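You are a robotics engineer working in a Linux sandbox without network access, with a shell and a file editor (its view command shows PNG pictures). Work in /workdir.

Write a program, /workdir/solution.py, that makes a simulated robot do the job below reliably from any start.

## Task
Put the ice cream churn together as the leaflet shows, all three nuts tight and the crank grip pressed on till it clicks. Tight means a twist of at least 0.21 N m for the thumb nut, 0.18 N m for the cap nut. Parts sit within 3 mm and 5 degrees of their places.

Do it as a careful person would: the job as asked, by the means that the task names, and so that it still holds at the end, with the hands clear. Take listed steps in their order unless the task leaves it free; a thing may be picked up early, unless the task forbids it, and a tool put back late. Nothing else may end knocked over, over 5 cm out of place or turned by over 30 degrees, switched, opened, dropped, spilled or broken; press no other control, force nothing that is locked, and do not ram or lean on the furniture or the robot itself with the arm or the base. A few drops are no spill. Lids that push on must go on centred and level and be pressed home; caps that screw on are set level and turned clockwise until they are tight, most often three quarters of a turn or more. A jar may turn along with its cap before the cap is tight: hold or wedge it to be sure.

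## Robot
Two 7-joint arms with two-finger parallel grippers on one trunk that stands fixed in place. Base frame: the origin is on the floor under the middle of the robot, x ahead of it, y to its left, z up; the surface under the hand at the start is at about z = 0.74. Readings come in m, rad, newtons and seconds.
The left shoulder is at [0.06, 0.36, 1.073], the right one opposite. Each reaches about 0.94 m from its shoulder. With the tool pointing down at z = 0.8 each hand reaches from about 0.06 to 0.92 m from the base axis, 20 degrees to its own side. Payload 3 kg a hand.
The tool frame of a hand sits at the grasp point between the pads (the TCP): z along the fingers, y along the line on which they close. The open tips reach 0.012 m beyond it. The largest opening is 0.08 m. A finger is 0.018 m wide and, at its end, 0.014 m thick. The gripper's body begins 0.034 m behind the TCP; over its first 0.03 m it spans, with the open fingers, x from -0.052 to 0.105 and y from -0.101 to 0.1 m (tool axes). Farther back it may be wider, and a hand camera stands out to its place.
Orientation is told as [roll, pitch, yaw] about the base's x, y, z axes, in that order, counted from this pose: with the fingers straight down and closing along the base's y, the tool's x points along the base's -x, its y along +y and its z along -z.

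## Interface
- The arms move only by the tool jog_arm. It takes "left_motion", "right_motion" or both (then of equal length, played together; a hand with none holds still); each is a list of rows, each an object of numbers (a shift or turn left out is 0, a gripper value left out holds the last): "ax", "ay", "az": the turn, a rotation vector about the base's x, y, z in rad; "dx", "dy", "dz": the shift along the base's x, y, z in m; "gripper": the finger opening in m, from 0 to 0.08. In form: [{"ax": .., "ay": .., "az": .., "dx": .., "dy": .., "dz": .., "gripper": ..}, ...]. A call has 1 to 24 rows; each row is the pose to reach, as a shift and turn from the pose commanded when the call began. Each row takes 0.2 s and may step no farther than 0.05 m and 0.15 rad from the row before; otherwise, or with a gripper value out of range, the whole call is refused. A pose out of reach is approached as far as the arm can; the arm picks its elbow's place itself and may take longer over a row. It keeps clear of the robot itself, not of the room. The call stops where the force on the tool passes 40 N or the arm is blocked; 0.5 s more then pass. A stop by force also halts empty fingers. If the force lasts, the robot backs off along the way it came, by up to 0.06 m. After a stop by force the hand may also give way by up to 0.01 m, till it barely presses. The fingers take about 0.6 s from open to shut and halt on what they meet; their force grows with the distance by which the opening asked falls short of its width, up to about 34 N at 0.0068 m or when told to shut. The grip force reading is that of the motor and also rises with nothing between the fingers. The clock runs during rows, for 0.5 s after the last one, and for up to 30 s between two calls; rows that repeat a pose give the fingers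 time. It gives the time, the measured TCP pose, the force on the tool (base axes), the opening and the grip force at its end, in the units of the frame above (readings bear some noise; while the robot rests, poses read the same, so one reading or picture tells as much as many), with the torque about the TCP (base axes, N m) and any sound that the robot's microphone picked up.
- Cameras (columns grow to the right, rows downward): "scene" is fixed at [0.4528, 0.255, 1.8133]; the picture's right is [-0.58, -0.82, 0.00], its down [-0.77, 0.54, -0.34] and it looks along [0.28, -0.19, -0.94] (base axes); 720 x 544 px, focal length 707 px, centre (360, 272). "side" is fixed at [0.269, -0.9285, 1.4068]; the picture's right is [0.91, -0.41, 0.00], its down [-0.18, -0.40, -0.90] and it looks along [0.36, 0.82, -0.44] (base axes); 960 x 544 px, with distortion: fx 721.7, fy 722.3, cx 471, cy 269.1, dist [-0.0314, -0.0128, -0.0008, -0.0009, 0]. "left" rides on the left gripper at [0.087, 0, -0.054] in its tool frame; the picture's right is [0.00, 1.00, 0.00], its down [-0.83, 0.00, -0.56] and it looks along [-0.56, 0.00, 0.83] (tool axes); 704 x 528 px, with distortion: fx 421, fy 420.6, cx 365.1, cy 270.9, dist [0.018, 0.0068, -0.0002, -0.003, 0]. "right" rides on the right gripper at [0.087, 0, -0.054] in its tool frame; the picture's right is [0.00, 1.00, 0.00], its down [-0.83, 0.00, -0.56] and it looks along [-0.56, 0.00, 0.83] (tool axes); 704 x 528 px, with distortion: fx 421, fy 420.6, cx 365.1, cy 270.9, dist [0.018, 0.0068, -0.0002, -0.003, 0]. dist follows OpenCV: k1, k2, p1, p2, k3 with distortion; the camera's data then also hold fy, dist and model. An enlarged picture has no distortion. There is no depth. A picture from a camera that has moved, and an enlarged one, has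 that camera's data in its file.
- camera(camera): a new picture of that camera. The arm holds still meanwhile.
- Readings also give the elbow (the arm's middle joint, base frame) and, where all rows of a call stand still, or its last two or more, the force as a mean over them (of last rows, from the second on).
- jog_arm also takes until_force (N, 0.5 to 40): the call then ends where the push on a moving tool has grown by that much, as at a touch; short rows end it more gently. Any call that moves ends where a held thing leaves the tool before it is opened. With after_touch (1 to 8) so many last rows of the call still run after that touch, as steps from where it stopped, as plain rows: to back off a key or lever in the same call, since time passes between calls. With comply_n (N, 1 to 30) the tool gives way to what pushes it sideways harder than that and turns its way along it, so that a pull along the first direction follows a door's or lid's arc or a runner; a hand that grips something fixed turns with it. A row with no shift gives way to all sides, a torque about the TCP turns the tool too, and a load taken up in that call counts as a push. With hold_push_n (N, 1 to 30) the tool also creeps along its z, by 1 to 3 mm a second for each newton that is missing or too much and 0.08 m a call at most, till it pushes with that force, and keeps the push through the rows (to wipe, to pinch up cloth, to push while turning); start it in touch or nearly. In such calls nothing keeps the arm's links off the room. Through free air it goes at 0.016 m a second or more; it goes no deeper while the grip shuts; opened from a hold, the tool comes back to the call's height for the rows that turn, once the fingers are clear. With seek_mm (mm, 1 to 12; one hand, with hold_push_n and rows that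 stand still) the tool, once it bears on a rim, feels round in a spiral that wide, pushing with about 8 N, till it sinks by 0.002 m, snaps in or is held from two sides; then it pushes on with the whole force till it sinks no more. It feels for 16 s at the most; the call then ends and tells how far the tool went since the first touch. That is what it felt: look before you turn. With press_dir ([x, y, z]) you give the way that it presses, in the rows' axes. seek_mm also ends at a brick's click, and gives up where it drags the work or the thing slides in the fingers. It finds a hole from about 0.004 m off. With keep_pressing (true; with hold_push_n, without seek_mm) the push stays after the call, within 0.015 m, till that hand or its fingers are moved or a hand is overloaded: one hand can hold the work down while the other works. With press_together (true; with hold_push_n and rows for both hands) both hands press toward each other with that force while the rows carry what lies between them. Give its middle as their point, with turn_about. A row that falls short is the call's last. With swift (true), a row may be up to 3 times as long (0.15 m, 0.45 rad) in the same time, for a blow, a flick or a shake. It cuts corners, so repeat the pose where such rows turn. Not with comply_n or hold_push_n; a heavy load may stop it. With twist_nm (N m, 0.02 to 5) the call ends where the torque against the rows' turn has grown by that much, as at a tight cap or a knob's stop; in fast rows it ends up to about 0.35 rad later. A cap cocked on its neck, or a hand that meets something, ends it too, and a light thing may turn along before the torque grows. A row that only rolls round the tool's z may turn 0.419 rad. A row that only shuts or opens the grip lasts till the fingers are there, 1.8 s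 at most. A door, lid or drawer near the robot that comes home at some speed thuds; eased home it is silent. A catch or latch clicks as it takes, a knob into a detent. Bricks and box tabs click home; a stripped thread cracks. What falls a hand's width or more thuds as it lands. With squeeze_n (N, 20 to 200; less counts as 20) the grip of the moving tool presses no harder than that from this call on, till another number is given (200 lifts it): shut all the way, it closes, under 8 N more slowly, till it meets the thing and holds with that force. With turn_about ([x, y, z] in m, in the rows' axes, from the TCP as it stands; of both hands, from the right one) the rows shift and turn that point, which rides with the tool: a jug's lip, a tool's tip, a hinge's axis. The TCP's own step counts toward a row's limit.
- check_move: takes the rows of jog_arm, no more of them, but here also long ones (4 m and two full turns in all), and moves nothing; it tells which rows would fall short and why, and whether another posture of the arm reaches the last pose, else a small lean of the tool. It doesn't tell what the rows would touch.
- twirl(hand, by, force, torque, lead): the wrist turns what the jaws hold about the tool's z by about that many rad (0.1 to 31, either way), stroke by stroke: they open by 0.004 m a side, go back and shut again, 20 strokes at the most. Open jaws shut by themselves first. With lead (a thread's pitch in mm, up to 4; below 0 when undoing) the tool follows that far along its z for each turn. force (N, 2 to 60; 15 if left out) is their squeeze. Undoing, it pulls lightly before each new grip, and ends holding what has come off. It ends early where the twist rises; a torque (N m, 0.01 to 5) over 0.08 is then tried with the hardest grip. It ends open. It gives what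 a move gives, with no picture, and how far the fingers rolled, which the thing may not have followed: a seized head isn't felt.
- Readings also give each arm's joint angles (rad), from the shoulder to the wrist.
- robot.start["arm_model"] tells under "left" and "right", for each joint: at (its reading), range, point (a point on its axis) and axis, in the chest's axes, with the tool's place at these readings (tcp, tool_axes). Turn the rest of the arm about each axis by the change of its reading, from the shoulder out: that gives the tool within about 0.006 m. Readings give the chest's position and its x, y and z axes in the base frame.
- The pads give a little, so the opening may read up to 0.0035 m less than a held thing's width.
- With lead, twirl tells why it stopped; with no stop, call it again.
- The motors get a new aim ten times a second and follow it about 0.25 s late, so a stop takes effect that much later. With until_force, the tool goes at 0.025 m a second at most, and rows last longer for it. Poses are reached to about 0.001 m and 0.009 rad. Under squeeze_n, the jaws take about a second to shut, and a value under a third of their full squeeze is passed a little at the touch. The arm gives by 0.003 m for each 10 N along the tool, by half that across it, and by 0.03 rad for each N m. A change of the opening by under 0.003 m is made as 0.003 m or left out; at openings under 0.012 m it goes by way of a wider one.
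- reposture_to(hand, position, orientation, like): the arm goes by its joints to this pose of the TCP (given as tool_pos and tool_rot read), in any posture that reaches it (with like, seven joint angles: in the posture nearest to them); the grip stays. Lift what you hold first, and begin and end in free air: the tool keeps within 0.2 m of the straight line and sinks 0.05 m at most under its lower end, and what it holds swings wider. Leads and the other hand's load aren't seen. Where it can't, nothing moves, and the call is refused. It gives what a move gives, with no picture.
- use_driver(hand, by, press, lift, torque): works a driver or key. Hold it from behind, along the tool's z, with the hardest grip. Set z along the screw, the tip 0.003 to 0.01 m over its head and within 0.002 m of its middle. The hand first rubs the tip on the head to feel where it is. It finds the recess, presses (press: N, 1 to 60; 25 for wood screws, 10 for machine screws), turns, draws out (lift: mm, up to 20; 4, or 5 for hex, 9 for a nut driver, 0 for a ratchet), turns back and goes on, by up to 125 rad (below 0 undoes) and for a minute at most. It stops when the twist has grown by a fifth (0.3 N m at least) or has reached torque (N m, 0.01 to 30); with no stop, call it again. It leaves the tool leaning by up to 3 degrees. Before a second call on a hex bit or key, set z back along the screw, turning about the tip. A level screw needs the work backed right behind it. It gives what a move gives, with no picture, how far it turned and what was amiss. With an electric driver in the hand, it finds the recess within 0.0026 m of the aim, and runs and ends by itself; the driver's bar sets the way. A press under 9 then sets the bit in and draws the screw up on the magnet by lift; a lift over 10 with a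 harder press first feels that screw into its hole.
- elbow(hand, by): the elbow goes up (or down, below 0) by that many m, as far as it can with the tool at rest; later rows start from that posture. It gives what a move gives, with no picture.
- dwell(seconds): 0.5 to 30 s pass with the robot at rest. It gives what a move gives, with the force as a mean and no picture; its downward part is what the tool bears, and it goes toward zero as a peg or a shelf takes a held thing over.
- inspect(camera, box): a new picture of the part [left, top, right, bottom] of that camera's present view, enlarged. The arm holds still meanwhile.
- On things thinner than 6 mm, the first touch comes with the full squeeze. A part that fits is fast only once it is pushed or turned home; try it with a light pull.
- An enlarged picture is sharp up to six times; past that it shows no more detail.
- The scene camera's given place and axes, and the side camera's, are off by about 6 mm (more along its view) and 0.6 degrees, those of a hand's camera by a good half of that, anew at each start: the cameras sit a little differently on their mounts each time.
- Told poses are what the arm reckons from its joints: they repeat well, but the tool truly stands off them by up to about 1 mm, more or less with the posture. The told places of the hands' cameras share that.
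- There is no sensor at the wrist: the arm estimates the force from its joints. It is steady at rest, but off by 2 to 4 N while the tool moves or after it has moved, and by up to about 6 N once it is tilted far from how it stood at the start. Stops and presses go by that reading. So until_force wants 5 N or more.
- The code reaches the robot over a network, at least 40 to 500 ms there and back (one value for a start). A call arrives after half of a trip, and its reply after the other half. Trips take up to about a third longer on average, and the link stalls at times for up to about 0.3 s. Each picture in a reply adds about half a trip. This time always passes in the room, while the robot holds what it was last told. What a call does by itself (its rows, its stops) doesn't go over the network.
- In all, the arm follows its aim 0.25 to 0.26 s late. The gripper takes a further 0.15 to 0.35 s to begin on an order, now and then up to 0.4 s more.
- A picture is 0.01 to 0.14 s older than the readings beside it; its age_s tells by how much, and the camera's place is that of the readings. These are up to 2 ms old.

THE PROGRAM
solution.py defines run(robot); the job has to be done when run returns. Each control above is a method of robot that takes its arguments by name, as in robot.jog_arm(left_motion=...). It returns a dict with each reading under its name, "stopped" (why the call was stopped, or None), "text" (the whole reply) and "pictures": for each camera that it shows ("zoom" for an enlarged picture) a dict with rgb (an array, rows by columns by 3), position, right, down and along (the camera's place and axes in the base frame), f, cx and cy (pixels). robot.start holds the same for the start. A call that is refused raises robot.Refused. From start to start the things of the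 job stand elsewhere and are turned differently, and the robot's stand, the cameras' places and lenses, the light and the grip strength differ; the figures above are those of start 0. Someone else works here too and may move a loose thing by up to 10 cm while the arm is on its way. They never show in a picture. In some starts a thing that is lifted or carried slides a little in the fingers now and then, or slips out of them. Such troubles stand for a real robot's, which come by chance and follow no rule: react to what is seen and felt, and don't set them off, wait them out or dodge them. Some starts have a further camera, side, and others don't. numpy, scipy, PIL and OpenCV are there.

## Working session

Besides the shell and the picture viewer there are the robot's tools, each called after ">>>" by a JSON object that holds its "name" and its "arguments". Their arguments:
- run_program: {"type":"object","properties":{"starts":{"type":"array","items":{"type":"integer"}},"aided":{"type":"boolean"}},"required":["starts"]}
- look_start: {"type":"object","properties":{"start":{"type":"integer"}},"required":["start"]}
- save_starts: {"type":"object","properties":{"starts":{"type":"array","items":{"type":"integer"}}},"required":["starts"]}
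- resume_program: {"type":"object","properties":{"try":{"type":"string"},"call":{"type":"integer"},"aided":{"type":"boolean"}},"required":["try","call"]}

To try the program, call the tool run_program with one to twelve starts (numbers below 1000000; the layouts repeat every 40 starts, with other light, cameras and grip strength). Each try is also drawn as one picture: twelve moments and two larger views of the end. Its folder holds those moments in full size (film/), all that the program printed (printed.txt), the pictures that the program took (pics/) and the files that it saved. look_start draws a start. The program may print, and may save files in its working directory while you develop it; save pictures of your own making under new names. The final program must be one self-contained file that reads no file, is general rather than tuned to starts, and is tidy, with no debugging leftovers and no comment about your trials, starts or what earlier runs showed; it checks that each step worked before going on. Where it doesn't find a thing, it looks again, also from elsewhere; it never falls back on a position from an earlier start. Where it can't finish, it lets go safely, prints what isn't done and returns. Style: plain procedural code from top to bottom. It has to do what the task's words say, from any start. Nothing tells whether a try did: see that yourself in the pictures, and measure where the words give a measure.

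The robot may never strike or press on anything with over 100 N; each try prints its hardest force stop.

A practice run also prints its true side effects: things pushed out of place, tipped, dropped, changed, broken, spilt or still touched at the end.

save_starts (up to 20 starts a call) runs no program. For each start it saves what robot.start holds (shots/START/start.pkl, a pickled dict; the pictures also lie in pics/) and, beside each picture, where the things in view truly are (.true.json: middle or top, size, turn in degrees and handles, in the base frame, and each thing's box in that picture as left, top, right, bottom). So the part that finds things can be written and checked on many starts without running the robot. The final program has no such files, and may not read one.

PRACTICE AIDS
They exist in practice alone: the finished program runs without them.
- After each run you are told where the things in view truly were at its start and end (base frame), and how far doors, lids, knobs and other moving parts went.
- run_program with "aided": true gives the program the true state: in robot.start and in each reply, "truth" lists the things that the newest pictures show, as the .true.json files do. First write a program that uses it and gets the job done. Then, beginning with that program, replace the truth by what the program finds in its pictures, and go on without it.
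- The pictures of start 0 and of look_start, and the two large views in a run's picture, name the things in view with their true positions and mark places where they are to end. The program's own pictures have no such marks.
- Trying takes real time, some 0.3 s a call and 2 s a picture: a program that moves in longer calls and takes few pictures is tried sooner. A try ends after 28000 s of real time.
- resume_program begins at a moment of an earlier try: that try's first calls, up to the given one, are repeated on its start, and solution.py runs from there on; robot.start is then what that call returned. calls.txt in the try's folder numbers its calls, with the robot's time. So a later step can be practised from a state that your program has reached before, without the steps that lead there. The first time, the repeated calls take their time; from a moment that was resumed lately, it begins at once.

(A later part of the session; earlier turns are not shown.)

```bash
cd /workdir && cat src/70_handle.py src/90_run.py dev/rec.py
```

```text
# ---------------------------------------------------------------- taking and putting down

def lower(hand, target, step=0.004, force=9):
    """Feels its way down toward the target; gives how far above it the tool came to rest."""
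    while True:
        height = tool(hand)[2, 3]
        stopped = move(hand, target, step, until_force=force)["stopped"]
        if not stopped or tool(hand)[2, 3] > height - 0.001:
            return tool(hand)[2, 3] - target[2, 3]


def rise(hand, height=HOVER):
    move(hand, within_reach(hand, shifted(tool(hand), dz=height)), 0.012)


def pick(hand, name, places, final):
    """Looks closely at a part and closes the fingers on it; tells whether it is there and a grasp suits one of the places."""
    seen = False
    for _ in range(6):
        choice = plan(hand, name, places, final) if name in things else None
        if choice is None:
            return False
        _, target, grasp, width, _ = choice
        away = inv(tool(hand)) @ backed(target, HOVER)
        if seen and norm(away[:3, 3]) < 0.008 and norm(turn_of(away)) < 0.2:
            break
        park(OTHER[hand])
        calibrate(hand)
        state["aim"] = target
        travel(hand, backed(target, HOVER), opening_for(width))
        seen = look_closely(hand, name)
    else:
        raise RuntimeError("the %s could not be made out from close by" % name)
    move(hand, backed(target, HOVER))
    state["width"] = 0.0
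    if lower(hand, target) < 0.003:
        settle(hand, target)
        state["width"] = grip(hand, 0)
    note("pick", name, state["width"], things[name], hand=hand, cost=choice[0], lean=norm(yaw_and_lean(target)[1]), x=grasp[0, 3])  #D
    if not max(width - 0.005, 0.002) < state["width"] < width + 0.004:
        grip(hand, opening_for(width))
        move(hand, backed(target, HOVER), 0.012)
        raise RuntimeError("the fingers did not get hold of the " + name)
    state.update(aim=None, spot=target @ inv(grasp))
    state["held"][hand] = name, inv(grasp)
    return True


def release(hand):
    name, in_hand = state["held"].pop(hand)
    things[name] = tool(hand) @ in_hand
    grip(hand, opening_for(state["width"]))


def carry(hand, pose):
    """Takes what the hand holds through free air to this pose."""
    travel(hand, pose @ inv(state["held"][hand][1]))


def put_down(hand, place):
    """Sets the held part on the table, where it drops onto its nearest side if it is let go at a tilt."""
    name, in_hand = state["held"][hand]
    carry(hand, shifted(place, dz=0.02 + 0.03 * (name in ("canister", "dasher"))))
    measure_held(hand)
    target = place @ inv(state["held"][hand][1])
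    if not clears_table(shifted(target, dz=0.003)):
        target = place @ inv(in_hand)
    move(hand, shifted(target, dz=0.01), 0.012, until_force=9)
    lower(hand, shifted(target, dz=-0.005), 0.0015, 6)
    release(hand)
    rest = upright(0, 0, 0, yaw_of(things[name])) @ resting(name, nearest_roll(name, place))
    things[name] = shifted(rest, *(middle_of(name, things[name]) - middle_of(name, rest))[:2])
    move(hand, backed(tool(hand), HOVER), 0.012)


def roll_canister(spot):
    """Presses the open jaws lightly on the top of the lying canister and leads it to the spot."""
    way = rolling_way(spot)
    park("right")
    travel("left", shifted(way[0], dz=HOVER), 0.08)
    lower("left", shifted(way[0], dz=-0.01), 0.002, 8)
    for pose in way[1:] + way[-1:]:
        move("left", shifted(pose, dz=tool("left")[2, 3] - pose[2, 3]), 0.004, hold_push_n=8)
    rise("left")
    things["canister"] = spot
    examine("canister")


def place_tub():
    """Draws the tub a little way over the table where the arms need that."""
    home = things["tub"]
    for _ in range(4):
        measure_churn()
        place = plan_tub(home)
        if norm(place - things["tub"]) < 0.008:
            return
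        if not pick("left", "tub", [place], False):
            raise RuntimeError("the left hand cannot get at the tub")
        lower("left", place @ inv(state["held"]["left"][1]), 0.003, 25)
        pose = tool("left") @ state["held"].pop("left")[1]
        update("tub", upright(*pose[:2, 3], TABLE, yaw_of(pose)))
        grip("left", opening_for(state["width"]))
        rise("left", 0.08)
    raise RuntimeError("the tub could not be brought within reach")


def on_seat(name, seat):
    best_seen = frame((0, 0, 0.1 * (name == "canister")))
    off = inv(things["tub"] @ seat @ best_seen) @ things[name] @ best_seen
    return norm(off[:2, 3]) < 0.004 and abs(off[2, 3]) < (0.005 if name in ORDER[:2] else 0.009) and off[2, 2] > 0.97


def fetch(name, seats):
    """Gets a part into the left hand, by way of other places on the table if need be; not if it is on its seat already."""
    if "left" in state["held"]:
        return True
    if not survey([name], VIEWPOINTS[:2]):
        search_churn(name, seats[0])
    elif name != "canister" or state["setbacks"]:
        measure_churn()
    if name in things and on_seat(name, seats[0]):
        return False
    if stretch_for(things["tub"]) > 0.709 or things["tub"][0, 3] < 0.66:
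        place_tub()
    places = [things["tub"] @ seat for seat in seats]
    for _ in range(10):
        if not survey([name]):
            raise RuntimeError("the %s is nowhere to be seen" % name)
        if pick("left", name, places, True):
            rise("left")
            return True
        if name in things:
            hand, part, spot = plan_handover(name, places)
            if part == "canister" and toppled(spot):
                roll_canister(spot)
            elif pick(hand, part, [spot], False):
                rise(hand)
                put_down(hand, spot)
    raise RuntimeError("the %s could not be brought within reach" % name)


def hold_over(name, seats, height):
    """Holds a part this high over the easiest of its seats, which are given in the tub's frame; gives that place."""
    places = [things["tub"] @ seat for seat in seats]
    place = best_place("left", name, inv(state["held"]["left"][1]), state["width"], places, True)[1]
    carry("left", shifted(place, dz=height))
    if not measure_held("left"):
        raise RuntimeError("the %s does not sit in the fingers as it was taken" % name)
    if not churn_in_place("left"):
        raise RuntimeError("the churn is not where it stood")
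    return place


def around(radius, count):
    return [upright(radius * np.cos(angle), radius * np.sin(angle), 0) for angle in np.arange(count) * 2 * np.pi / count]


PROBES = [np.eye(4)] + around(0.0012, 6) + around(0.0024, 10)


def slide_on(goal, entry, probes=PROBES):
    """Lowers the held part to the goal, above which the fit begins at the height entry.

    Where it comes to bear too high, it is lifted and tried again a little off.
    """
    name, in_hand = state["held"]["left"]
    target = goal @ inv(in_hand)
    move("left", shifted(target, dz=max(tool("left")[2, 3] - target[2, 3], entry + 0.004)))
    short = entry + 0.004 + lower("left", shifted(target, dz=entry + 0.004), 0.002)
    for probe in probes:
        target = goal @ probe @ inv(in_hand)
        settle("left", shifted(target, dz=short))
        short = lower("left", shifted(target, dz=-0.006), 0.0012, 7) - 0.006
        note("slide", name, tool("left") @ in_hand, short=short, force=np.array(reading("left", "wrist_force")) / 1000)  #D
        if short < min(0.003, entry / 2):
            return
        rise("left", 0.004)
        short += 0.004
        if short > entry + 0.016:
            break
    rise("left", 0.02)
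    raise RuntimeError("the %s does not go to its place" % name)


def press(force):
    """Presses down with this force; gives the height that the tool comes to."""
    jog("left", [{"dz": 0.0}] * 12, hold_push_n=force)
    note("press", force, tool("left")[:3, 3], np.array(reading("left", "wrist_force")) / 1000)  #D
    return tool("left")[2, 3]


def touch_top(name, height, opening):
    """Brings the fingertips, this far apart, down on the top of a part; gives the tool's height if it were home."""
    over = hand_pose(*things[name][:2, 3], things[name][2, 3] + height + 0.012, yaw_and_lean(tool("left"))[0])
    rise("left", max(over[2, 3] + 0.015 - tool("left")[2, 3], 0.001))
    move("left", shifted(over, dz=tool("left")[2, 3] - over[2, 3]))
    grip("left", opening)
    move("left", shifted(over, dz=0.015), 0.012)
    settle("left", shifted(over, dz=0.015))
    lower("left", shifted(over, dz=-0.005), 0.0015)
    return over[2, 3]


STEPS = [
    ("find the parts", None, find_parts),
    ("place the tub", None, place_tub),
    ("seat the canister", "canister", seat_canister),
    ("seat the dasher", "dasher", seat_dasher),
    ("press on the lid", "lid", seat_lid),
    ("lay on the bridge", "bridge", seat_bridge),
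    ("tighten the first thumb nut", "first nut", lambda: seat_thumb_nut("first nut", STUD_X)),
    ("tighten the second thumb nut", "second nut", lambda: seat_thumb_nut("second nut", -STUD_X)),
    ("put on the crank", "crank", seat_crank),
    ("tighten the cap nut", "cap nut", seat_cap_nut),
    ("press on the grip", "grip", seat_grip),
    ("set the crank square", None, square_crank),
]
MOST_SETBACKS = 6


def recover(name):
    """Frees the hands after a setback. The part in work stays in the left hand for one more try, or is searched anew."""
    unfork()
    state["failed poses"] += [state["aim"]] if state["aim"] is not None else []
    state.update({"aim": None, "empty spots": []})
    for hand in SIGN:
        unlock_elbow(hand)
        if hand not in state["held"]:
            if tool(hand)[2, 3] < 0.99:
                grip(hand, max(reading(hand, "opening"), 0.044))
                rise(hand)
        elif hand == "right" or state["held"][hand][0] != name or state["setbacks"] % 2 == 0:
            put_down(hand, state["spot"])
    if name and "left" not in state["held"]:
        things.pop(name, None)
        measure_churn()


def run(robot):
    state.update({"robot": robot, "readings": robot.start, "mount": {hand: MOUNT for hand in SIGN}, "back": 0.9,
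                  "held": {}, "seated": [], "forked": False, "clicked": False, "heard": "",
                  "setbacks": 0, "aim": None, "failed poses": [], "empty spots": []})
    steps = list(STEPS)
    while steps and state["setbacks"] < MOST_SETBACKS:
        title, name, step = steps[0]
        note("== " + title)  #D
        try:
            if state["setbacks"]:
                recover(name)
            step()
            steps.pop(0)
            state.update({"setbacks": 0, "failed poses": [], "empty spots": []})
        except Exception as setback:
            print("Setback while trying to %s: %s" % (title, setback))
            on_setback(setback)  #D
            state["setbacks"] += 1
    for _ in range(2):
        try:
            if steps:
                recover(None)
            park("left")
            park("right")
            break
        except Exception as setback:
            print("Setback while clearing the hands: %s" % setback)
    print("Not done: " + "; ".join(title for title, _, _ in steps) if steps else "The churn is put together.")

# ---- dev recorder
import pickle as _pk, traceback as _tb
LOG=[]
_send=send
def send(control, **a):
    r=_send(control, **a)
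    if r.get('pictures') and control in ('inspect','camera'):
        h=a['camera']; rd=state['readings']
        LOG.append(dict(tag=state.get('tag'),hand=h,truth=r.get('truth'),opening=rd.get(h+'_opening'),mount=state.get('mount',{}).get(h),
                        things={k:v.copy() for k,v in things.items()},held=dict(state.get('held',{})),time=rd['time'],call=state.get('calls',0)+1))
    state['calls']=state.get('calls',0)+1
    if r.get('stopped') and 'as much as was asked' not in r['stopped']: print('  [stop]',state['calls'],r['stopped'])
    for l in r['text'].split('\n'):
        if 'out of reach' in l or 'heard' in l: print('  [text]',state['calls'],l[:160])
    return r
NAMES={'churn tub':'tub','churn canister':'canister','dasher':'dasher','canister lid':'lid','churn bridge':'bridge','churn crank':'crank','thumb nut':'thumb nut','cap nut':'cap nut','crank grip':'grip','dasher stand':'stand'}
def true_pose(t):
    T=upright(t['centre'][0],t['centre'][1],t['foot_top_z'][0],np.radians(t['yaw']))
    if NAMES[t['name']] in ('thumb nut','cap nut'): return T@upright(0,0,0,np.radians(30))
    return T@frame((-.026,0,0)) if NAMES[t['name']]=='crank' else T
def true_things(truth):
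    out={}
    for t in truth:
        n=NAMES.get(t['name'])
        if n=='thumb nut': n='second nut' if 'first nut' in out else 'first nut'
        if n: out[n]=true_pose(t)
    return out
def _f(v):
    if isinstance(v,np.ndarray) and v.shape==(4,4): return '[%.1f %.1f %.1f y%.1f t%.1f]'%(*v[:3,3]*1000,np.degrees(yaw_of(v)),np.degrees(np.arccos(min(1,abs(v[2,2])))))
    if isinstance(v,np.ndarray): return '('+' '.join('%.1f'%(x*1000) for x in v)+')'
    if isinstance(v,(float,np.floating)): return '%.4f'%v if abs(v)<.1 else '%.2f'%v
    return str(v)
def note(*a,**k):
    tr=''
    T=[v for v in a if isinstance(v,np.ndarray) and v.shape==(4,4)]
    if T and LOG and LOG[-1]['truth']:
        key={'first nut':'thumb nut','second nut':'thumb nut'}.get(a[1],a[1])
        c=[true_pose(t) for t in LOG[-1]['truth'] if NAMES.get(t['name'])==key]
        if c:
            c=min(c,key=lambda P:norm(P[:3,3]-T[0][:3,3])); per=np.radians(LOOKS[a[1]][2]) if a[1] in LOOKS else 0
            tr=' ERR'+_f(T[0][:3,3]-c[:3,3])+(' %.1f'%np.degrees(wrap(yaw_of(T[0])-yaw_of(c),per)) if per else '')
    if LOG: LOG[-1].setdefault('notes',[]).append((a,k))
    print('%d t%.0f'%(state.get('calls',0),state['readings']['time']),*map(_f,a),*['%s=%s'%(n,_f(v)) for n,v in k.items()],tr,flush=True)
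def dump():
    _pk.dump(LOG,open("log.pkl","wb")); print(" "*1200); print("END",len(state["seated"]),"seated"); print(" "*1200)
def on_setback(e):
    if not isinstance(e,RuntimeError): _tb.print_exc(file=__import__('sys').stdout)
    if 'slipped' in str(e):
        print('  EVENT',str(e),'left',_f(tool('left')),'right',_f(tool('right')),'tub',_f(things['tub']))
        state['show truth']=str(e).split(' slipped')[0][4:]
_send2=send
def send(control, **a):
    r=_send2(control, **a)
    n=state.get('show truth')
    if n and r.get('truth') and control=='inspect':
        key={'first nut':'thumb nut','second nut':'thumb nut'}.get(n,n)
        for t in r['truth']:
            if NAMES.get(t['name'])==key: print('  EVENT truth',n,t['centre'],'yaw',t['yaw'],'tilt',t['tilt'],t['foot_top_z']); state['show truth']=None
    return r
_run=run
def run(robot):
    try: _run(robot)
    finally: dump()
```

```bash
cd /workdir && cat src/80_steps.py
```

```text
# ---------------------------------------------------------------- the steps of the leaflet

ANY_TURN = np.radians(np.arange(0, 360, 15))
EITHER_WAY = (0, np.pi)
FORK_START = (0.56, -0.1, 1.03)
CRANK_AT_FORK = FORK_HEADING + np.pi + 0.03
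FORK_GAP = 0.034
SQUARE_PLAY = 0.13


def seats_at(x, height, turns):
    return [upright(x, 0, height, turn) for turn in turns]


def on_axis(height):
    """Where the dasher's shaft passes this height above the table."""
    return apply(things["dasher"], (0, 0, TABLE + height - things["dasher"][2, 3]))


def centred(pose, point):
    return shifted(pose, *(point[:2] - pose[:2, 3]))


def assume_home(name, point, height):
    things[name] = upright(*point[:2], TABLE + height, yaw_of(things[name]))


def confirm(name, height=HOVER):
    """Looks whether a part that has been let go sits where it is taken to be, and counts it to the churn if so."""
    rise("left", height)
    pose, score = locate(name, things[name], look_at("left", name), 0.005, 0.55 if "nut" in name else 0.1)
    note("confirm", name, score, pose, off=pose[:3, 3] - things[name][:3, 3])  #D
    if score < 0.3 or norm(pose[:3, 3] - things[name][:3, 3]) > 0.0055:
        raise RuntimeError("the %s does not sit in its place" % name)
    things[name] = pose
    state["seated"].append(name)


def find_parts():
    if not survey(list(LOOKS)):
        raise RuntimeError("not to be seen: " + ", ".join(name for name in LOOKS if name not in things))
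    state["back"] = max([state["back"]] + [footprint(name, things[name], 16)[:, 0].max() + 0.02 for name in LOOKS])


def seat_canister():
    seats = seats_at(0, 0.014, ANY_TURN)
    if fetch("canister", seats):
        slide_on(hold_over("canister", seats, 0.105), 0.014)
        release("left")
    assume_home("canister", things["tub"][:3, 3], 0.014)
    confirm("canister")


def seat_dasher():
    seats = seats_at(0, 0.018, EITHER_WAY)
    if fetch("dasher", seats):
        slide_on(centred(hold_over("dasher", seats, 0.115), things["canister"][:3, 3]), 0.012, PROBES[:7])
        release("left")
        rise("left")
        assume_home("dasher", things["canister"][:3, 3], 0.018)
    if not measure_shaft("left", 0.09):
        raise RuntimeError("the dasher does not stand in the canister")
    state["seated"].append("dasher")


def seat_lid():
    seats = seats_at(0, 0.1075, ANY_TURN)
    if fetch("lid", seats):
        place = centred(hold_over("lid", seats, 0.08), things["canister"][:3, 3])
        measure_shaft("left", 0.03)
        slide_on(centred(shifted(place, dz=0.028), on_axis(0.16)), 0.0145)
        target = place @ inv(state["held"]["left"][1])
        settle("left", shifted(target, dz=0.012))
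        lower("left", shifted(target, dz=-0.004), 0.0012, 12)
        release("left")
    for name, height in (("lid", 0.1075), ("dasher", 0.018)):
        assume_home(name, things["canister"][:3, 3], height)
    home = touch_top("lid", 0.025, 0.02)
    lowest = min(press(force) for force in (15, 22, 29, 30))
    rise("left", 0.025)
    grip("left", 0.05)
    if lowest > home + 0.0015:
        raise RuntimeError("the lid does not go home")
    confirm("lid")


def seat_bridge():
    seats = seats_at(0, 0.136, EITHER_WAY)
    if fetch("bridge", seats):
        turns = [upright(0, 0, 0, turn) for turn in (0.012, -0.012)]
        slide_on(hold_over("bridge", seats, 0.052), 0.026, PROBES[:7] + turns)
        release("left")
    assume_home("bridge", things["tub"][:3, 3], 0.136)
    confirm("bridge")


def wind_wrist(goal, extra):
    """Turns the open jaws round a nut, by whole faces and this much more, until the wrist stands near the goal."""
    turns = np.arange(-5, 6) * np.pi / 3
    turn = turns[abs(wrist_turn("left", tool("left")) + turns - goal).argmin()]
    move("left", tool("left") @ frame(turn=(0, 0, -turn - extra)))


def twist(aim):
    """Turns the nut between the jaws on in small steps, up to this twist; gives what it bore, read as it is let go."""
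    wind_wrist(1.0, 0.08)
    jog("left", [{"az": -0.04}, {"az": -0.08}, {"az": -0.08}])
    free, opening = reading("left", "wrist_torque")[2], reading("left", "opening")
    jog("left", [{"gripper": 0.0}], squeeze_n=200)
    for _ in range(30):
        jog("left", [{"az": -0.04}] * 2)
        if reading("left", "wrist_torque")[2] - free > aim:
            break
    borne = reading("left", "wrist_torque")[2]
    grip("left", opening)
    note("twist", free, borne, reading("left", "wrist_torque")[2], steps=_ + 1)  #D
    return min(borne - free, borne - reading("left", "wrist_torque")[2] + 0.03)


def straddle(name):
    """Sets the open jaws round a nut that sits on its thread."""
    target = hand_pose(*apply(things[name], (0, 0, 0.017)), wrap(yaw_of(things[name]), np.pi / 3))
    travel("left", shifted(target, dz=0.04), 0.044)
    lower("left", target)


def run_down(name, height):
    """Runs the nut between the jaws down its thread, until it comes to bear at this height."""
    state["held"].pop("left", None)
    for _ in range(6):
        stopped = send("twirl", hand="left", by=25, force=15, torque=0.3, lead=1)["stopped"]
        note("twirl", name, tool("left")[:3, 3], stopped)  #D
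        if reading("left", "opening") < 0.02:
            raise RuntimeError("the %s is not between the jaws" % name)
        things[name] = upright(*tool("left")[:2, 3], TABLE + height, yaw_and_lean(tool("left"))[0])
        move("left", shifted(tool("left"), dz=TABLE + height + 0.017 - tool("left")[2, 3]), until_force=9)
        if stopped:
            return
    raise RuntimeError("the %s does not run home" % name)


def screw_down(name, height):
    """Tightens the nut between the jaws, and feels on its top that it has come down to this height."""
    for aim in (0.33, 0.38, 0.43, 0.48, 0.48):
        run_down(name, height)
        if twist(aim) > 0.27:
            break
    else:
        raise RuntimeError("the %s does not come tight" % name)
    home = touch_top(name, SHAPES[name]["cloud"][:, 2].max(), 0)
    note("top", name, tool("left")[2, 3] - home)  #D
    if tool("left")[2, 3] > home + 0.003:
        raise RuntimeError("the %s is stuck above its seat" % name)
    rise("left", 0.02)
    grip("left", 0.044)


def seat_thumb_nut(name, x):
    seats = seats_at(x, 0.148, ANY_TURN)
    if fetch(name, seats):
        place = hold_over(name, seats, 0.034)
        stud = things["tub"] @ upright(x, 0, 0)
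        picture = seen_past(look("left", apply(stud, STUD["cloud"])), "tub")
        pose, score = fit(STUD, stud, picture, (0.003, 0.003, 0, 0, 0, 0), 0.0005)
        note("stud", name, score, pose[:3, 3], off=pose[:3, 3] - stud[:3, 3])  #D
        slide_on(centred(shifted(place, dz=0.006), (pose if score > 0.4 else stud)[:3, 3]), 0.008)
    else:
        straddle(name)
    screw_down(name, 0.148)
    confirm(name, 0.02)


def swing(hand, centre, angle):
    """Takes a hand round the upright axis through this point."""
    angles = np.linspace(0, angle, int(abs(angle) / 0.04) + 2)[1:]
    follow(hand, [turned_about(centre, part) @ tool(hand) for part in angles])


def measure_crank():
    """Measures which way the crank points; it may droop until the cap nut is tight."""
    droop = 0.2 * ("cap nut" not in state["seated"])
    spread = (0.001, 0.001, 0.001, 0.15 * droop, 0.5 * droop, 0.1)
    picture = seen_past(look_at("left", "crank"), "crank", "dasher")
    pose, score = fit(SHAPES["crank"], things["crank"], picture, (0.001, 0.001, 0, 0, droop, 0.25), spread=spread)
    if score < 0.5:
        picture = seen_past(look("left"), "crank", "dasher", "grip")
        guesses = [upright(*on_axis(0.1495), turn) for turn in np.radians(np.arange(0, 360, 24))]
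        fits = [fit(SHAPES["crank"], guess, picture, (0.002, 0.002, 0, 0, droop, 0.25), spread=spread) for guess in guesses]
        pose, score = best_fit(fits + [(pose, score + 0.05)])
    note("crank", "crank", score, pose)  #D
    if score < 0.4:
        raise RuntimeError("the crank is not to be seen on the shaft")
    set_crank(pose)


def set_crank(pose):
    things["crank"] = pose
    if state["clicked"]:
        things["grip"] = pose @ upright(PIN_X, 0, 0.0105)


def look_over_crank():
    travel("left", hand_pose(*apply(things["crank"], (PIN_X, 0, 0.1)), FORK_HEADING), 0.044)
    measure_crank()


def turn_crank(yaw, tolerance):
    """Turns the crank by its pin, or by the grip on that, until it points this way."""
    height = 0.0475 if state["clicked"] else 0.03
    for _ in range(6):
        look_over_crank()
        angle = wrap(yaw - yaw_of(things["crank"]))
        note("turn", np.degrees(angle))  #D
        if abs(angle) < tolerance:
            return
        angle = np.clip(angle, -1.2, 1.2)
        target = hand_pose(*apply(things["crank"], (PIN_X, 0, height)), wrap(yaw_of(things["crank"]) + angle / 2, np.pi) - angle / 2)
        travel("left", shifted(target, dz=0.04))
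        if lower("left", target) > 0.003:
            raise RuntimeError("the fingers met something on their way to the crank")
        grip("left", 0)
        swing("left", things["crank"][:3, 3], angle)
        grip("left", 0.044)
        rise("left")
        set_crank(upright(*things["crank"][:3, 3], yaw_of(things["crank"]) + angle))
    raise RuntimeError("the crank does not stay as it is turned")


def seat_crank():
    seats = seats_at(0, 0.1495, [-np.pi / 2])
    if fetch("crank", seats):
        place = hold_over("crank", seats, 0.042)
        measure_shaft("left", 0.025)
        place = centred(place, on_axis(0.16)) @ upright(0, 0, 0, wrap(yaw_of(things["dasher"]) - yaw_of(place), np.pi / 2))
        slide_on(place, 0.0095, [upright(0, 0, 0, turn) for turn in (0, 0.12, -0.12, 0.24, -0.24)] + PROBES[1:7])
        crank = tool("left") @ state["held"]["left"][1]
        rise("left", 0.001)
        swing("left", crank[:3, 3], wrap(CRANK_AT_FORK - yaw_of(crank)))
        release("left")
        rise("left")
    measure_crank()
    if not on_seat("crank", seats[0]) or things["crank"][2, 3] > TABLE + 0.154:
        raise RuntimeError("the crank does not sit on the square of the shaft")
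    state["seated"].append("crank")


def straight(hand, target, step=0.04, **options):
    """Moves the tool along a line, turning it the shortest way."""
    start = tool(hand)
    shift, turn = target[:3, 3] - start[:3, 3], turn_of(target @ inv(start))
    count = int(max(norm(shift) / step, norm(turn) / 0.12)) + 1
    shares = (np.arange(count) + 1) / count
    return follow(hand, [shifted(frame(start[:3, 3], turn * share) @ frame(turn=turn_of(start)), *shift * share)
                         for share in shares], **options)


def fork_crank():
    """Sets the fingers of the right hand on either side of the crank, so that it cannot turn along with the nut."""
    park("right")
    travel("right", hand_pose(0.54, -0.26, 1.03), 0.048)
    send("reposture_to", hand="right", position=FORK_START, orientation=[0, -np.pi / 2 - 0.03, FORK_HEADING],
         like=[1.45, 1.15, -0.9, 1.55, -2.3, 0.65, -2.9])
    state["forked"] = True
    churn = centred(things["tub"], on_axis(0.16))
    straight("right", fork_pose(churn, 0.15))
    straight("right", fork_pose(churn, 0.11), 0.02)
    for _ in range(3):
        straight("right", fork_pose(churn, 0.06), 0.003, until_force=8)
    if norm(tool("right")[:3, 3] - fork_pose(churn, 0.06)[:3, 3]) > 0.004:
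        raise RuntimeError("the right hand cannot get at the crank")
    grip("right", FORK_GAP)


def unfork():
    if state["forked"]:
        grip("right", 0.048)
        if tool("right")[2, 3] < 0.95:
            straight("right", backed(tool("right"), 0.09), 0.015)
        straight("right", shifted(tool("right"), *(FORK_START - tool("right")[:3, 3])))
        send("reposture_to", hand="right", position=[0.54, -0.3, 1.03], orientation=[0, 0, 0], like=[0.1, 0, 0, 2.2, 0, 0.9, 0.1])
        state["forked"] = False


def centre_crank():
    """Sets the crank to the middle of its play on the square, to whose end the cap nut has dragged the dasher.

    Eased, the nut drags the dasher to the other end. Pressed into its socket, the dasher then stays while
    the fingertips spin the nut home by its dome.
    """
    grip("right", 0)
    wind_wrist(-0.8, 0.06)
    grip("left", 0)
    jog("left", [{"az": 0.125 * (index + 1)} for index in range(22)])
    swing("right", things["cap nut"][:3, 3], SQUARE_PLAY)
    grip("left", 0.044)
    touch_top("cap nut", 0.0205, 0.016)
    press(20)
    jog("left", [{"az": -0.14 * (index + 1)} for index in range(22)], hold_push_n=20)
    rise("left", 0.035)
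    grip("right", FORK_GAP)


def seat_cap_nut():
    seats = seats_at(0, 0.161, ANY_TURN)
    if "left" not in state["held"]:
        turn_crank(CRANK_AT_FORK, 0.14)
    if fetch("cap nut", seats):
        place = hold_over("cap nut", seats, 0.03)
        measure_shaft("left", 0.025)
        slide_on(centred(shifted(place, dz=0.006), on_axis(0.17)), 0.004)
    else:
        straddle("cap nut")
    fork_crank()
    run_down("cap nut", 0.161)
    centre_crank()
    straddle("cap nut")
    screw_down("cap nut", 0.161)
    unfork()
    things["crank"] = upright(*things["cap nut"][:2, 3], TABLE + 0.1495, CRANK_AT_FORK)
    confirm("cap nut", 0.02)


def press_grip():
    if "left" not in state["held"]:
        turn_crank(yaw_of(things["tub"]) - np.pi / 2, 0.6)
    pin = inv(things["tub"]) @ things["crank"] @ upright(PIN_X, 0, 0)
    seats = [upright(*pin[:2, 3], 0.16, turn) for turn in ANY_TURN]
    if fetch("grip", seats):
        place = hold_over("grip", seats, 0.046)
        measure_crank()
        state["heard"] = ""
        slide_on(centred(shifted(place, dz=0.002), apply(things["crank"], (PIN_X, 0, 0.03))), 0.0245)
        release("left")
    assume_home("grip", things["grip"][:3, 3], 0.16)
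    touch_top("grip", 0.046, 0)
    for force in (14, 21, 27, 30):
        if "snap" not in state["heard"]:
            press(force)
    state["clicked"] = "snap" in state["heard"]
    rise("left", 0.025)
    grip("left", 0.044)


def seat_grip():
    if not state["clicked"]:
        press_grip()
    if not state["clicked"]:
        raise RuntimeError("the grip does not click home")
    look_over_crank()
    confirm("grip", 0.001)


def square_crank():
    """Sets the crank square to the bridge, toward the robot."""
    measure_churn()
    turn_crank(yaw_of(things["tub"]) - np.pi / 2, 0.025)
```

```bash
cd /workdir && ls pics | head -50; ls start0/pics; ls runs | tail -30; ls dev
```

```text
m.png
m0.png
m10.png
m2.png
000_left.json
000_left.png
000_right.json
000_right.png
000_scene.json
000_scene.png
000_side.json
000_side.png
041_start48
042_start48
043_start48
044_start42
044_start52
044_start53
044_start54
044_start55
044_start56
044_start57
044_start58
044_start59
044_start60
044_start61
044_start62
045_start55
046_start55
047_start55
048_start55
049_start55
050_start80
050_start81
050_start82
050_start83
050_start84
050_start85
050_start86
050_start87
050_start88
050_start89
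base0.py
data.py
drop.py
ds.py
ed.py
exp_48.py
exp_55.py
exp_can.py
exp_play.py
fast.py
forced.py
forced2.py
k2.py
kin.py
mk
mont.py
ov.py
pr
rec.py
resumed.py
straight.py
sv.pkl
t_ends.py
t_lying.py
test_close.py
test_find.py
test_mc.py
test_plan.py
test_topple.py
tune.py
verbose.py
viz.py
```

View /workdir/start0/pics/000_scene.png

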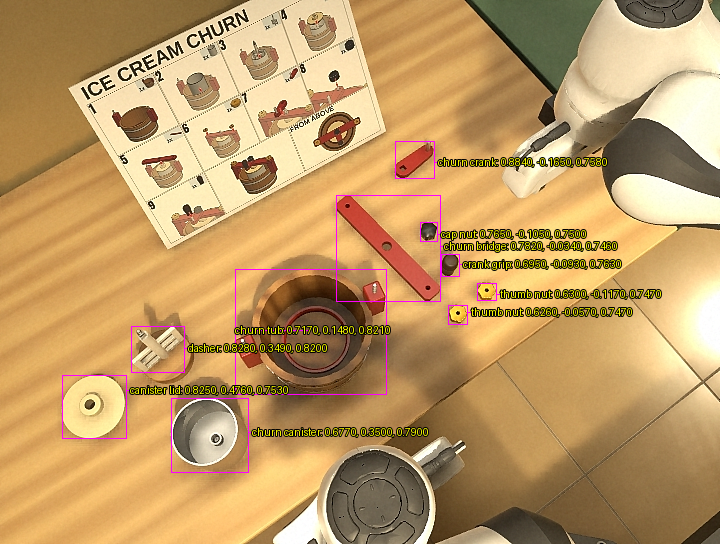

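```bash
cd /workdir && grep -h " shaft " runs/044_*/printed.txt runs/027_*/printed.txt | awk '{print $5}' | sort -n | awk '{a[NR]=$1} END{print NR; for(i=1;i<=12;i++) printf "%s ", a[i]; print "... median", a[int(NR/2)]}'; echo; grep -H -E " churn | shaft " runs/050_*/printed.txt | cut -c1-170 | head -60; echo; grep -H -E " churn " runs/044_*/printed.txt runs/027_*/printed.txt | cut -c1-170
```

```text
88
0.0000 0.0000 0.0000 0.0000 0.0000 0.0000 0.0000 0.0000 0.0000 0.0000 0.0000 0.0000 ... median 0.73

runs/050_start80/printed.txt:92 t223 churn dasher 0.54 [698.3 164.1 755.0 y-81.9 t12.0]  ERR(-125.7 6.1 19.0) -76.9
runs/050_start80/printed.txt:139 t620 churn dasher 0.55 [698.4 163.9 755.0 y-81.9 t12.0]  ERR(-125.6 5.9 19.0) -76.9
runs/050_start80/printed.txt:189 t1024 churn dasher 0.55 [699.2 153.3 754.9 y-34.1 t12.9]  ERR(-124.8 -4.7 18.9) -29.1
runs/050_start80/printed.txt:239 t1421 churn dasher 0.55 [697.5 157.5 754.9 y-9.3 t12.2]  ERR(-126.5 -0.5 18.9) -4.3
runs/050_start80/printed.txt:291 t1840 churn dasher 0.51 [698.4 163.9 755.0 y-82.0 t12.0]  ERR(-125.6 5.9 19.0) -77.0
runs/050_start82/printed.txt:54 t164 churn canister 0.61 [735.9 138.7 745.8 y-92.2 t9.7]  ERR(-215.1 -308.3 745.8)
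runs/050_start82/printed.txt:92 t445 churn canister 0.60 [736.0 138.6 746.1 y-91.9 t9.5]  ERR(-215.0 -308.4 746.1)
runs/050_start82/printed.txt:134 t733 churn canister 0.59 [735.9 138.5 745.8 y-91.9 t9.6]  ERR(-215.1 -308.5 745.8)
runs/050_start82/printed.txt:172 t996 churn canister 0.58 [737.6 151.5 747.5 y-91.9 t7.8]  ERR(-213.4 -295.5 747.5)
runs/050_start84/printed.txt:86 t201 churn dasher 0.54 [775.2 209.6 754.9 y12.1 t10.5]  ERR(-150.8 -187.4 26.9) 15.1
runs/050_start84/printed.txt:124 t532 churn dasher 0.56 [776.3 215.5 754.9 y84.2 t10.8]  ERR(-149.7 -181.5 26.9) 87.2
runs/050_start84/printed.txt:162 t861 churn dasher 0.57 [776.3 215.8 754.9 y84.5 t10.7]  ERR(-149.7 -181.2 26.9) 87.5
runs/050_start84/printed.txt:200 t1192 churn dasher 0.58 [776.4 215.7 754.9 y84.1 t10.7]  ERR(-149.6 -181.3 26.9) 87.1
runs/050_start84/printed.txt:240 t1531 churn dasher 0.56 [776.3 215.7 754.9 y84.2 t10.8]  ERR(-149.7 -181.3 26.9) 87.2
runs/050_start86/printed.txt:69 t169 churn dasher 0.55 [705.5 144.4 754.9 y-17.1 t12.3]  ERR(-128.5 -65.6 18.9) -46.1
runs/050_start88/printed.txt:66 t160 churn dasher 0.60 [760.3 127.0 754.9 y-2.9 t12.3]  ERR(-30.7 -126.0 32.9) -78.9
runs/050_start88/printed.txt:104 t498 churn dasher 0.61 [760.3 127.0 754.9 y-3.0 t12.3]  ERR(-30.7 -126.0 32.9) -79.0
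runs/050_start88/printed.txt:142 t826 churn dasher 0.60 [760.5 127.2 754.8 y-3.1 t12.4]  ERR(-30.5 -125.8 32.8) -79.1
runs/050_start88/printed.txt:180 t1151 churn dasher 0.61 [760.4 127.2 754.8 y-3.0 t12.4]  ERR(-30.6 -125.8 32.8) -79.0
runs/050_start88/printed.txt:218 t1482 churn dasher 0.65 [763.7 130.0 754.9 y-2.7 t13.8]  ERR(-27.3 -123.0 32.9) -78.7
runs/050_start88/printed.txt:219 t1482 shaft dasher 0.44 [763.7 130.0 754.9 y-6.0 t13.8] off=(0.0 -0.2 -0.0)  ERR(-27.3 -123.0 32.9) -82.0
runs/050_start88/printed.txt:234 t1526 shaft dasher 0.25 [763.7 130.0 754.9 y1.4 t13.4] off=(1.1 -1.5 0.2)  ERR(-27.3 -123.0 32.9) -74.6
runs/050_start88/printed.txt:The churn is put together.
runs/050_start89/printed.txt:88 t240 churn dasher 0.52 [743.9 169.8 754.9 y66.8 t10.4]  ERR(-17.1 -128.2 18.9) -29.2
runs/050_start89/printed.txt:135 t742 churn dasher 0.55 [744.4 170.9 754.9 y-66.6 t10.5]  ERR(-16.6 -127.1 18.9) 17.4
runs/050_start89/printed.txt:185 t1249 churn dasher 0.53 [748.1 174.1 754.9 y102.4 t12.3]  ERR(-12.9 -123.9 18.9) 6.4
runs/050_start89/printed.txt:234 t1739 churn dasher 0.53 [748.7 171.1 754.9 y102.5 t12.2]  ERR(-12.3 -126.9 18.9) 6.5
runs/050_start89/printed.txt:281 t2221 churn dasher 0.53 [743.5 171.3 754.9 y-66.4 t10.5]  ERR(-17.5 -126.7 18.9) 17.6

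runs/044_start42/printed.txt:The churn is put together.
runs/044_start52/printed.txt:The churn is put together.
runs/044_start53/printed.txt:129 t227 churn lid 0.83 [767.5 174.8 847.1 y-84.8 t3.2]  ERR(0.5 -0.2 1.1)
runs/044_start53/printed.txt:155 t275 churn lid 0.82 [767.6 175.6 845.3 y-85.6 t0.8]  ERR(0.6 0.6 -1.7)
runs/044_start53/printed.txt:207 t368 churn bridge 0.88 [766.4 175.8 874.6 y-85.6 t0.7]  ERR(-0.6 -0.2 -1.4) 0.4
runs/044_start53/printed.txt:The churn is put together.
runs/044_start54/printed.txt:The churn is put together.
runs/044_start56/printed.txt:The churn is put together.
runs/044_start57/printed.txt:The churn is put together.
runs/044_start58/printed.txt:68 t150 churn canister 0.90 [762.3 145.1 750.7 y-82.7 t2.7]  ERR(4.3 5.1 -3.3)
runs/044_start58/printed.txt:86 t219 churn canister 0.84 [764.4 147.7 750.6 y-83.0 t4.8]  ERR(6.4 7.7 -3.4)
runs/044_start58/printed.txt:464 t1394 churn cap nut 0.88 [759.9 138.0 898.7 y-36.3 t0.7]  ERR(1.9 -0.0 -1.3) -2.3
runs/044_start58/printed.txt:The churn is put together.
runs/044_start59/printed.txt:The churn is put together.
runs/044_start60/printed.txt:The churn is put together.
runs/044_start61/printed.txt:The churn is put together.
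runs/044_start62/printed.txt:The churn is put together.
runs/027_start43/printed.txt:The churn is put together.
runs/027_start44/printed.txt:The churn is put together.
runs/027_start45/printed.txt:The churn is put together.
runs/027_start46/printed.txt:The churn is put together.
runs/027_start47/printed.txt:The churn is put together.
runs/027_start51/printed.txt:The churn is put together.
```

```bash
cd /workdir && for r in runs/044_*; do echo $r $(grep -A8 "== seat the dasher" $r/printed.txt >/dev/null; awk '/== seat the dasher/{f=1} /== press on the lid/{f=0} f && / shaft /{print $5}' $r/printed.txt); done; cat dev/test_mc.py; cat dev/forced2.py
```

```text
runs/044_start42 0.71
runs/044_start52 0.71
runs/044_start53 0.70
runs/044_start54 0.72
runs/044_start55 0.70
runs/044_start56 0.73
runs/044_start57 0.74
runs/044_start58 0.65
runs/044_start59 0.71
runs/044_start60 0.63
runs/044_start61 0.68
runs/044_start62 0.71
"""dev/test_mc.py part count seed: planner on a part toppled at random"""
from test_plan import *
name=sys.argv[1]; rng=np.random.default_rng(int(sys.argv[3])); okn=0
for k in range(int(sys.argv[2])):
    s=int(rng.integers(24)); setup(s); M.state['setbacks']=1
    for n,seats in SEATS:
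        if n==name: break
        M.things[n]=M.things['tub']@seats[0]; M.state['seated'].append(n)
    home=M.things[name][:2,3] if name in('canister','dasher') or rng.random()<.55 else np.array([.68,-.1])
    ground=M.cKDTree(M.obstacles(name)[:,:2])
    while True:
        roll=np.radians(rng.choice(M.ROLLS[name] if 'nut' not in name or name=='cap nut' else [180,180,180,90]))
        T=U(*(home+rng.normal(0,.045 if name in('canister','dasher') else .035,2)),0,rng.uniform(0,6.28))@M.resting(name,roll)
        pts=M.apply(T,M.SHAPES[name]['cloud'])[:,:2]
        if ground.query(pts)[0].min()>.003 and pts[:,0].mean()>.55: break
    M.things[name]=T; t0=time.time(); txt=do(name,seats); okn+='NONE' not in txt
    print(s,'%d,%d y%d r%d'%(*M.middle_of(name,T)[:2]*1000,np.degrees(M.yaw_of(T)),np.degrees(roll)),'%.0fs'%(time.time()-t0),txt.replace(' x0',''),flush=True)
print(name,okn,'of',k+1)

# forced drops of the dasher (always) and the canister (sometimes)
_rise=rise; _todo=None
def rise(hand,height=HOVER):
    global _todo,_rng
    if _todo is None:
        _rng=np.random.default_rng(int(state["robot"].start["pictures"]["left"]["f"]*1000)+1)
        _todo={"dasher"}|({"canister"} if _rng.random()<.5 else set())
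    _rise(hand,height)
    name=state["held"].get(hand,[None])[0]
    if name in _todo and height==HOVER:
        _todo.discard(name); p=tool(hand); a=_rng.uniform(-1.8,1.8)+np.pi/2
        tilt={"canister":.75,"dasher":_rng.uniform(0,.15)}[name]
        T=frame(p[:3,3],tilt*np.array([np.cos(a),np.sin(a),0]))@frame(turn=turn_of(p))
        if name=="dasher": T=shifted(T,dx=_rng.uniform(-.04,0),dy=_rng.uniform(-.03,.01),dz=_rng.uniform(0,.05))
        for k in range(8):
            if clearance(T,hand_boxes(.06),obstacles(name))>.02 and headroom(T,load_boxes(hand)[:-1])>.01: break
            T=shifted(T,dz=.015)
        move(hand,within_reach(hand,T)); grip(hand,.06); send("dwell",seconds=1.5)
        move(hand,within_reach(hand,hand_pose(*tool(hand)[:2,3],max(tool(hand)[2,3],.95),yaw_and_lean(tool(hand))[0]))); print("  FORCED",name); grip(hand,0)
STEPS[:]=STEPS[:5]
```

```bash
cd /workdir && for r in runs/044_*; do echo $r $(awk '/ == /{s=$NF} / shaft /{printf "%s:%s ", s, $5}' $r/printed.txt); done; echo; grep -h -E "EVENT|Setback" runs/044_*/printed.txt | cut -c1-200
```

```text
runs/044_start42 dasher:0.71 lid:0.0000 crank:0.74 nut:0.85
runs/044_start52 dasher:0.71 lid:0.0000 crank:0.73 nut:0.82
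runs/044_start53 dasher:0.70 lid:0.0000 crank:0.73 nut:0.83
runs/044_start54 dasher:0.72 lid:0.0000 crank:0.79 nut:0.87
runs/044_start55 dasher:0.70 lid:0.0000 crank:0.74 nut:0.85
runs/044_start56 dasher:0.73 lid:0.0000 crank:0.73 nut:0.81
runs/044_start57 dasher:0.74 lid:0.0000 crank:0.77 nut:0.85
runs/044_start58 dasher:0.65 lid:0.0000 crank:0.68 nut:0.81
runs/044_start59 dasher:0.71 lid:0.0000 crank:0.75 nut:0.83
runs/044_start60 dasher:0.63 lid:0.0000 crank:0.78 nut:0.83
runs/044_start61 dasher:0.68 lid:0.0000 crank:0.73 nut:0.80
runs/044_start62 dasher:0.71 lid:0.0000 crank:0.79 nut:0.85

Setback while trying to lay on the bridge: the bridge slipped out of the fingers
  EVENT the bridge slipped out of the fingers left [665.9 -49.9 877.4 y178.5 t0.3] right [470.7 -419.9 1030.6 y-179.8 t0.3] tub [736.5 160.0 740.0 y-86.9 t0.0]
  EVENT truth bridge [0.678, -0.049, 0.746] yaw 0.0 tilt 0 [0.74, 0.752]
Setback while trying to tighten the second thumb nut: the second nut slipped out of the fingers
  EVENT the second nut slipped out of the fingers left [470.5 419.6 1030.3 y179.9 t0.1] right [635.9 -195.3 805.7 y-164.0 t8.9] tub [736.0 160.0 740.0 y-87.5 t0.0]
  EVENT truth second nut [0.739, 0.064, 0.895] yaw -178.0 tilt 0 [0.888, 0.903]
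  EVENT truth second nut [0.637, -0.195, 0.747] yaw -71.0 tilt 0 [0.74, 0.755]
Setback while trying to put on the crank: the crank slipped out of the fingers
  EVENT the crank slipped out of the fingers left [662.0 -100.9 965.3 y-34.7 t0.2] right [470.6 -419.8 1030.0 y-180.0 t0.3] tub [735.0 160.0 740.0 y-87.7 t0.0]
  EVENT truth crank [0.659, -0.11, 0.759] yaw 159.0 tilt 0 [0.74, 0.777]
Setback while trying to tighten the cap nut: the cap nut slipped out of the fingers
  EVENT the cap nut slipped out of the fingers left [680.3 -99.7 948.5 y133.6 t0.1] right [470.4 -419.9 1030.3 y-179.9 t0.1] tub [734.8 160.1 740.0 y-87.9 t0.0]
  EVENT truth cap nut [0.697, -0.094, 0.75] yaw -43.0 tilt 180 [0.74, 0.761]
Setback while trying to press on the grip: the grip slipped out of the fingers
  EVENT the grip slipped out of the fingers left [640.0 -140.4 915.9 y-179.8 t0.2] right [470.2 -419.5 1030.9 y-180.0 t0.5] tub [735.6 154.1 740.0 y-91.0 t0.0]
  EVENT truth grip [0.627, -0.182, 0.752] yaw -6.0 tilt 87 [0.733, 0.771]
Setback while trying to press on the lid: the lid does not go home
Setback while trying to press on the lid: the lid does not go home
Setback while trying to lay on the bridge: the bridge does not sit in its place
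Setback while trying to lay on the bridge: the bridge slipped out of the fingers
  EVENT the bridge slipped out of the fingers left [627.7 0.2 795.9 y169.8 t0.3] right [469.6 -419.8 1030.7 y180.0 t0.0] tub [731.2 181.1 740.0 y-82.0 t0.0]
  EVENT truth bridge [0.677, -0.008, 0.746] yaw -10.0 tilt 0 [0.74, 0.752]
Setback while trying to tighten the cap nut: the cap nut does not come tight
Setback while trying to tighten the cap nut: the crank is not to be seen on the shaft
Setback while trying to tighten the cap nut: the crank is not to be seen on the shaft
Setback while trying to tighten the cap nut: the crank is not to be seen on the shaft
Setback while trying to tighten the cap nut: the crank is not to be seen on the shaft
Setback while trying to tighten the cap nut: the crank is not to be seen on the shaft
Setback while trying to seat the canister: the canister does not sit in its place
Setback while trying to seat the canister: neither hand can get at the canister
Setback while trying to press on the lid: the lid slipped out of the fingers
  EVENT the lid slipped out of the fingers left [706.4 516.1 940.6 y150.1 t0.2] right [471.0 -419.9 1029.8 y180.0 t0.0] tub [760.9 140.5 740.0 y-83.2 t0.0]
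  EVENT truth lid [0.707, 0.516, 0.753] yaw -110.0 tilt 0 [0.74, 0.765]
Setback while trying to tighten the cap nut: the cap nut does not sit in its place
Setback while trying to tighten the cap nut: neither hand can get at the cap nut
```

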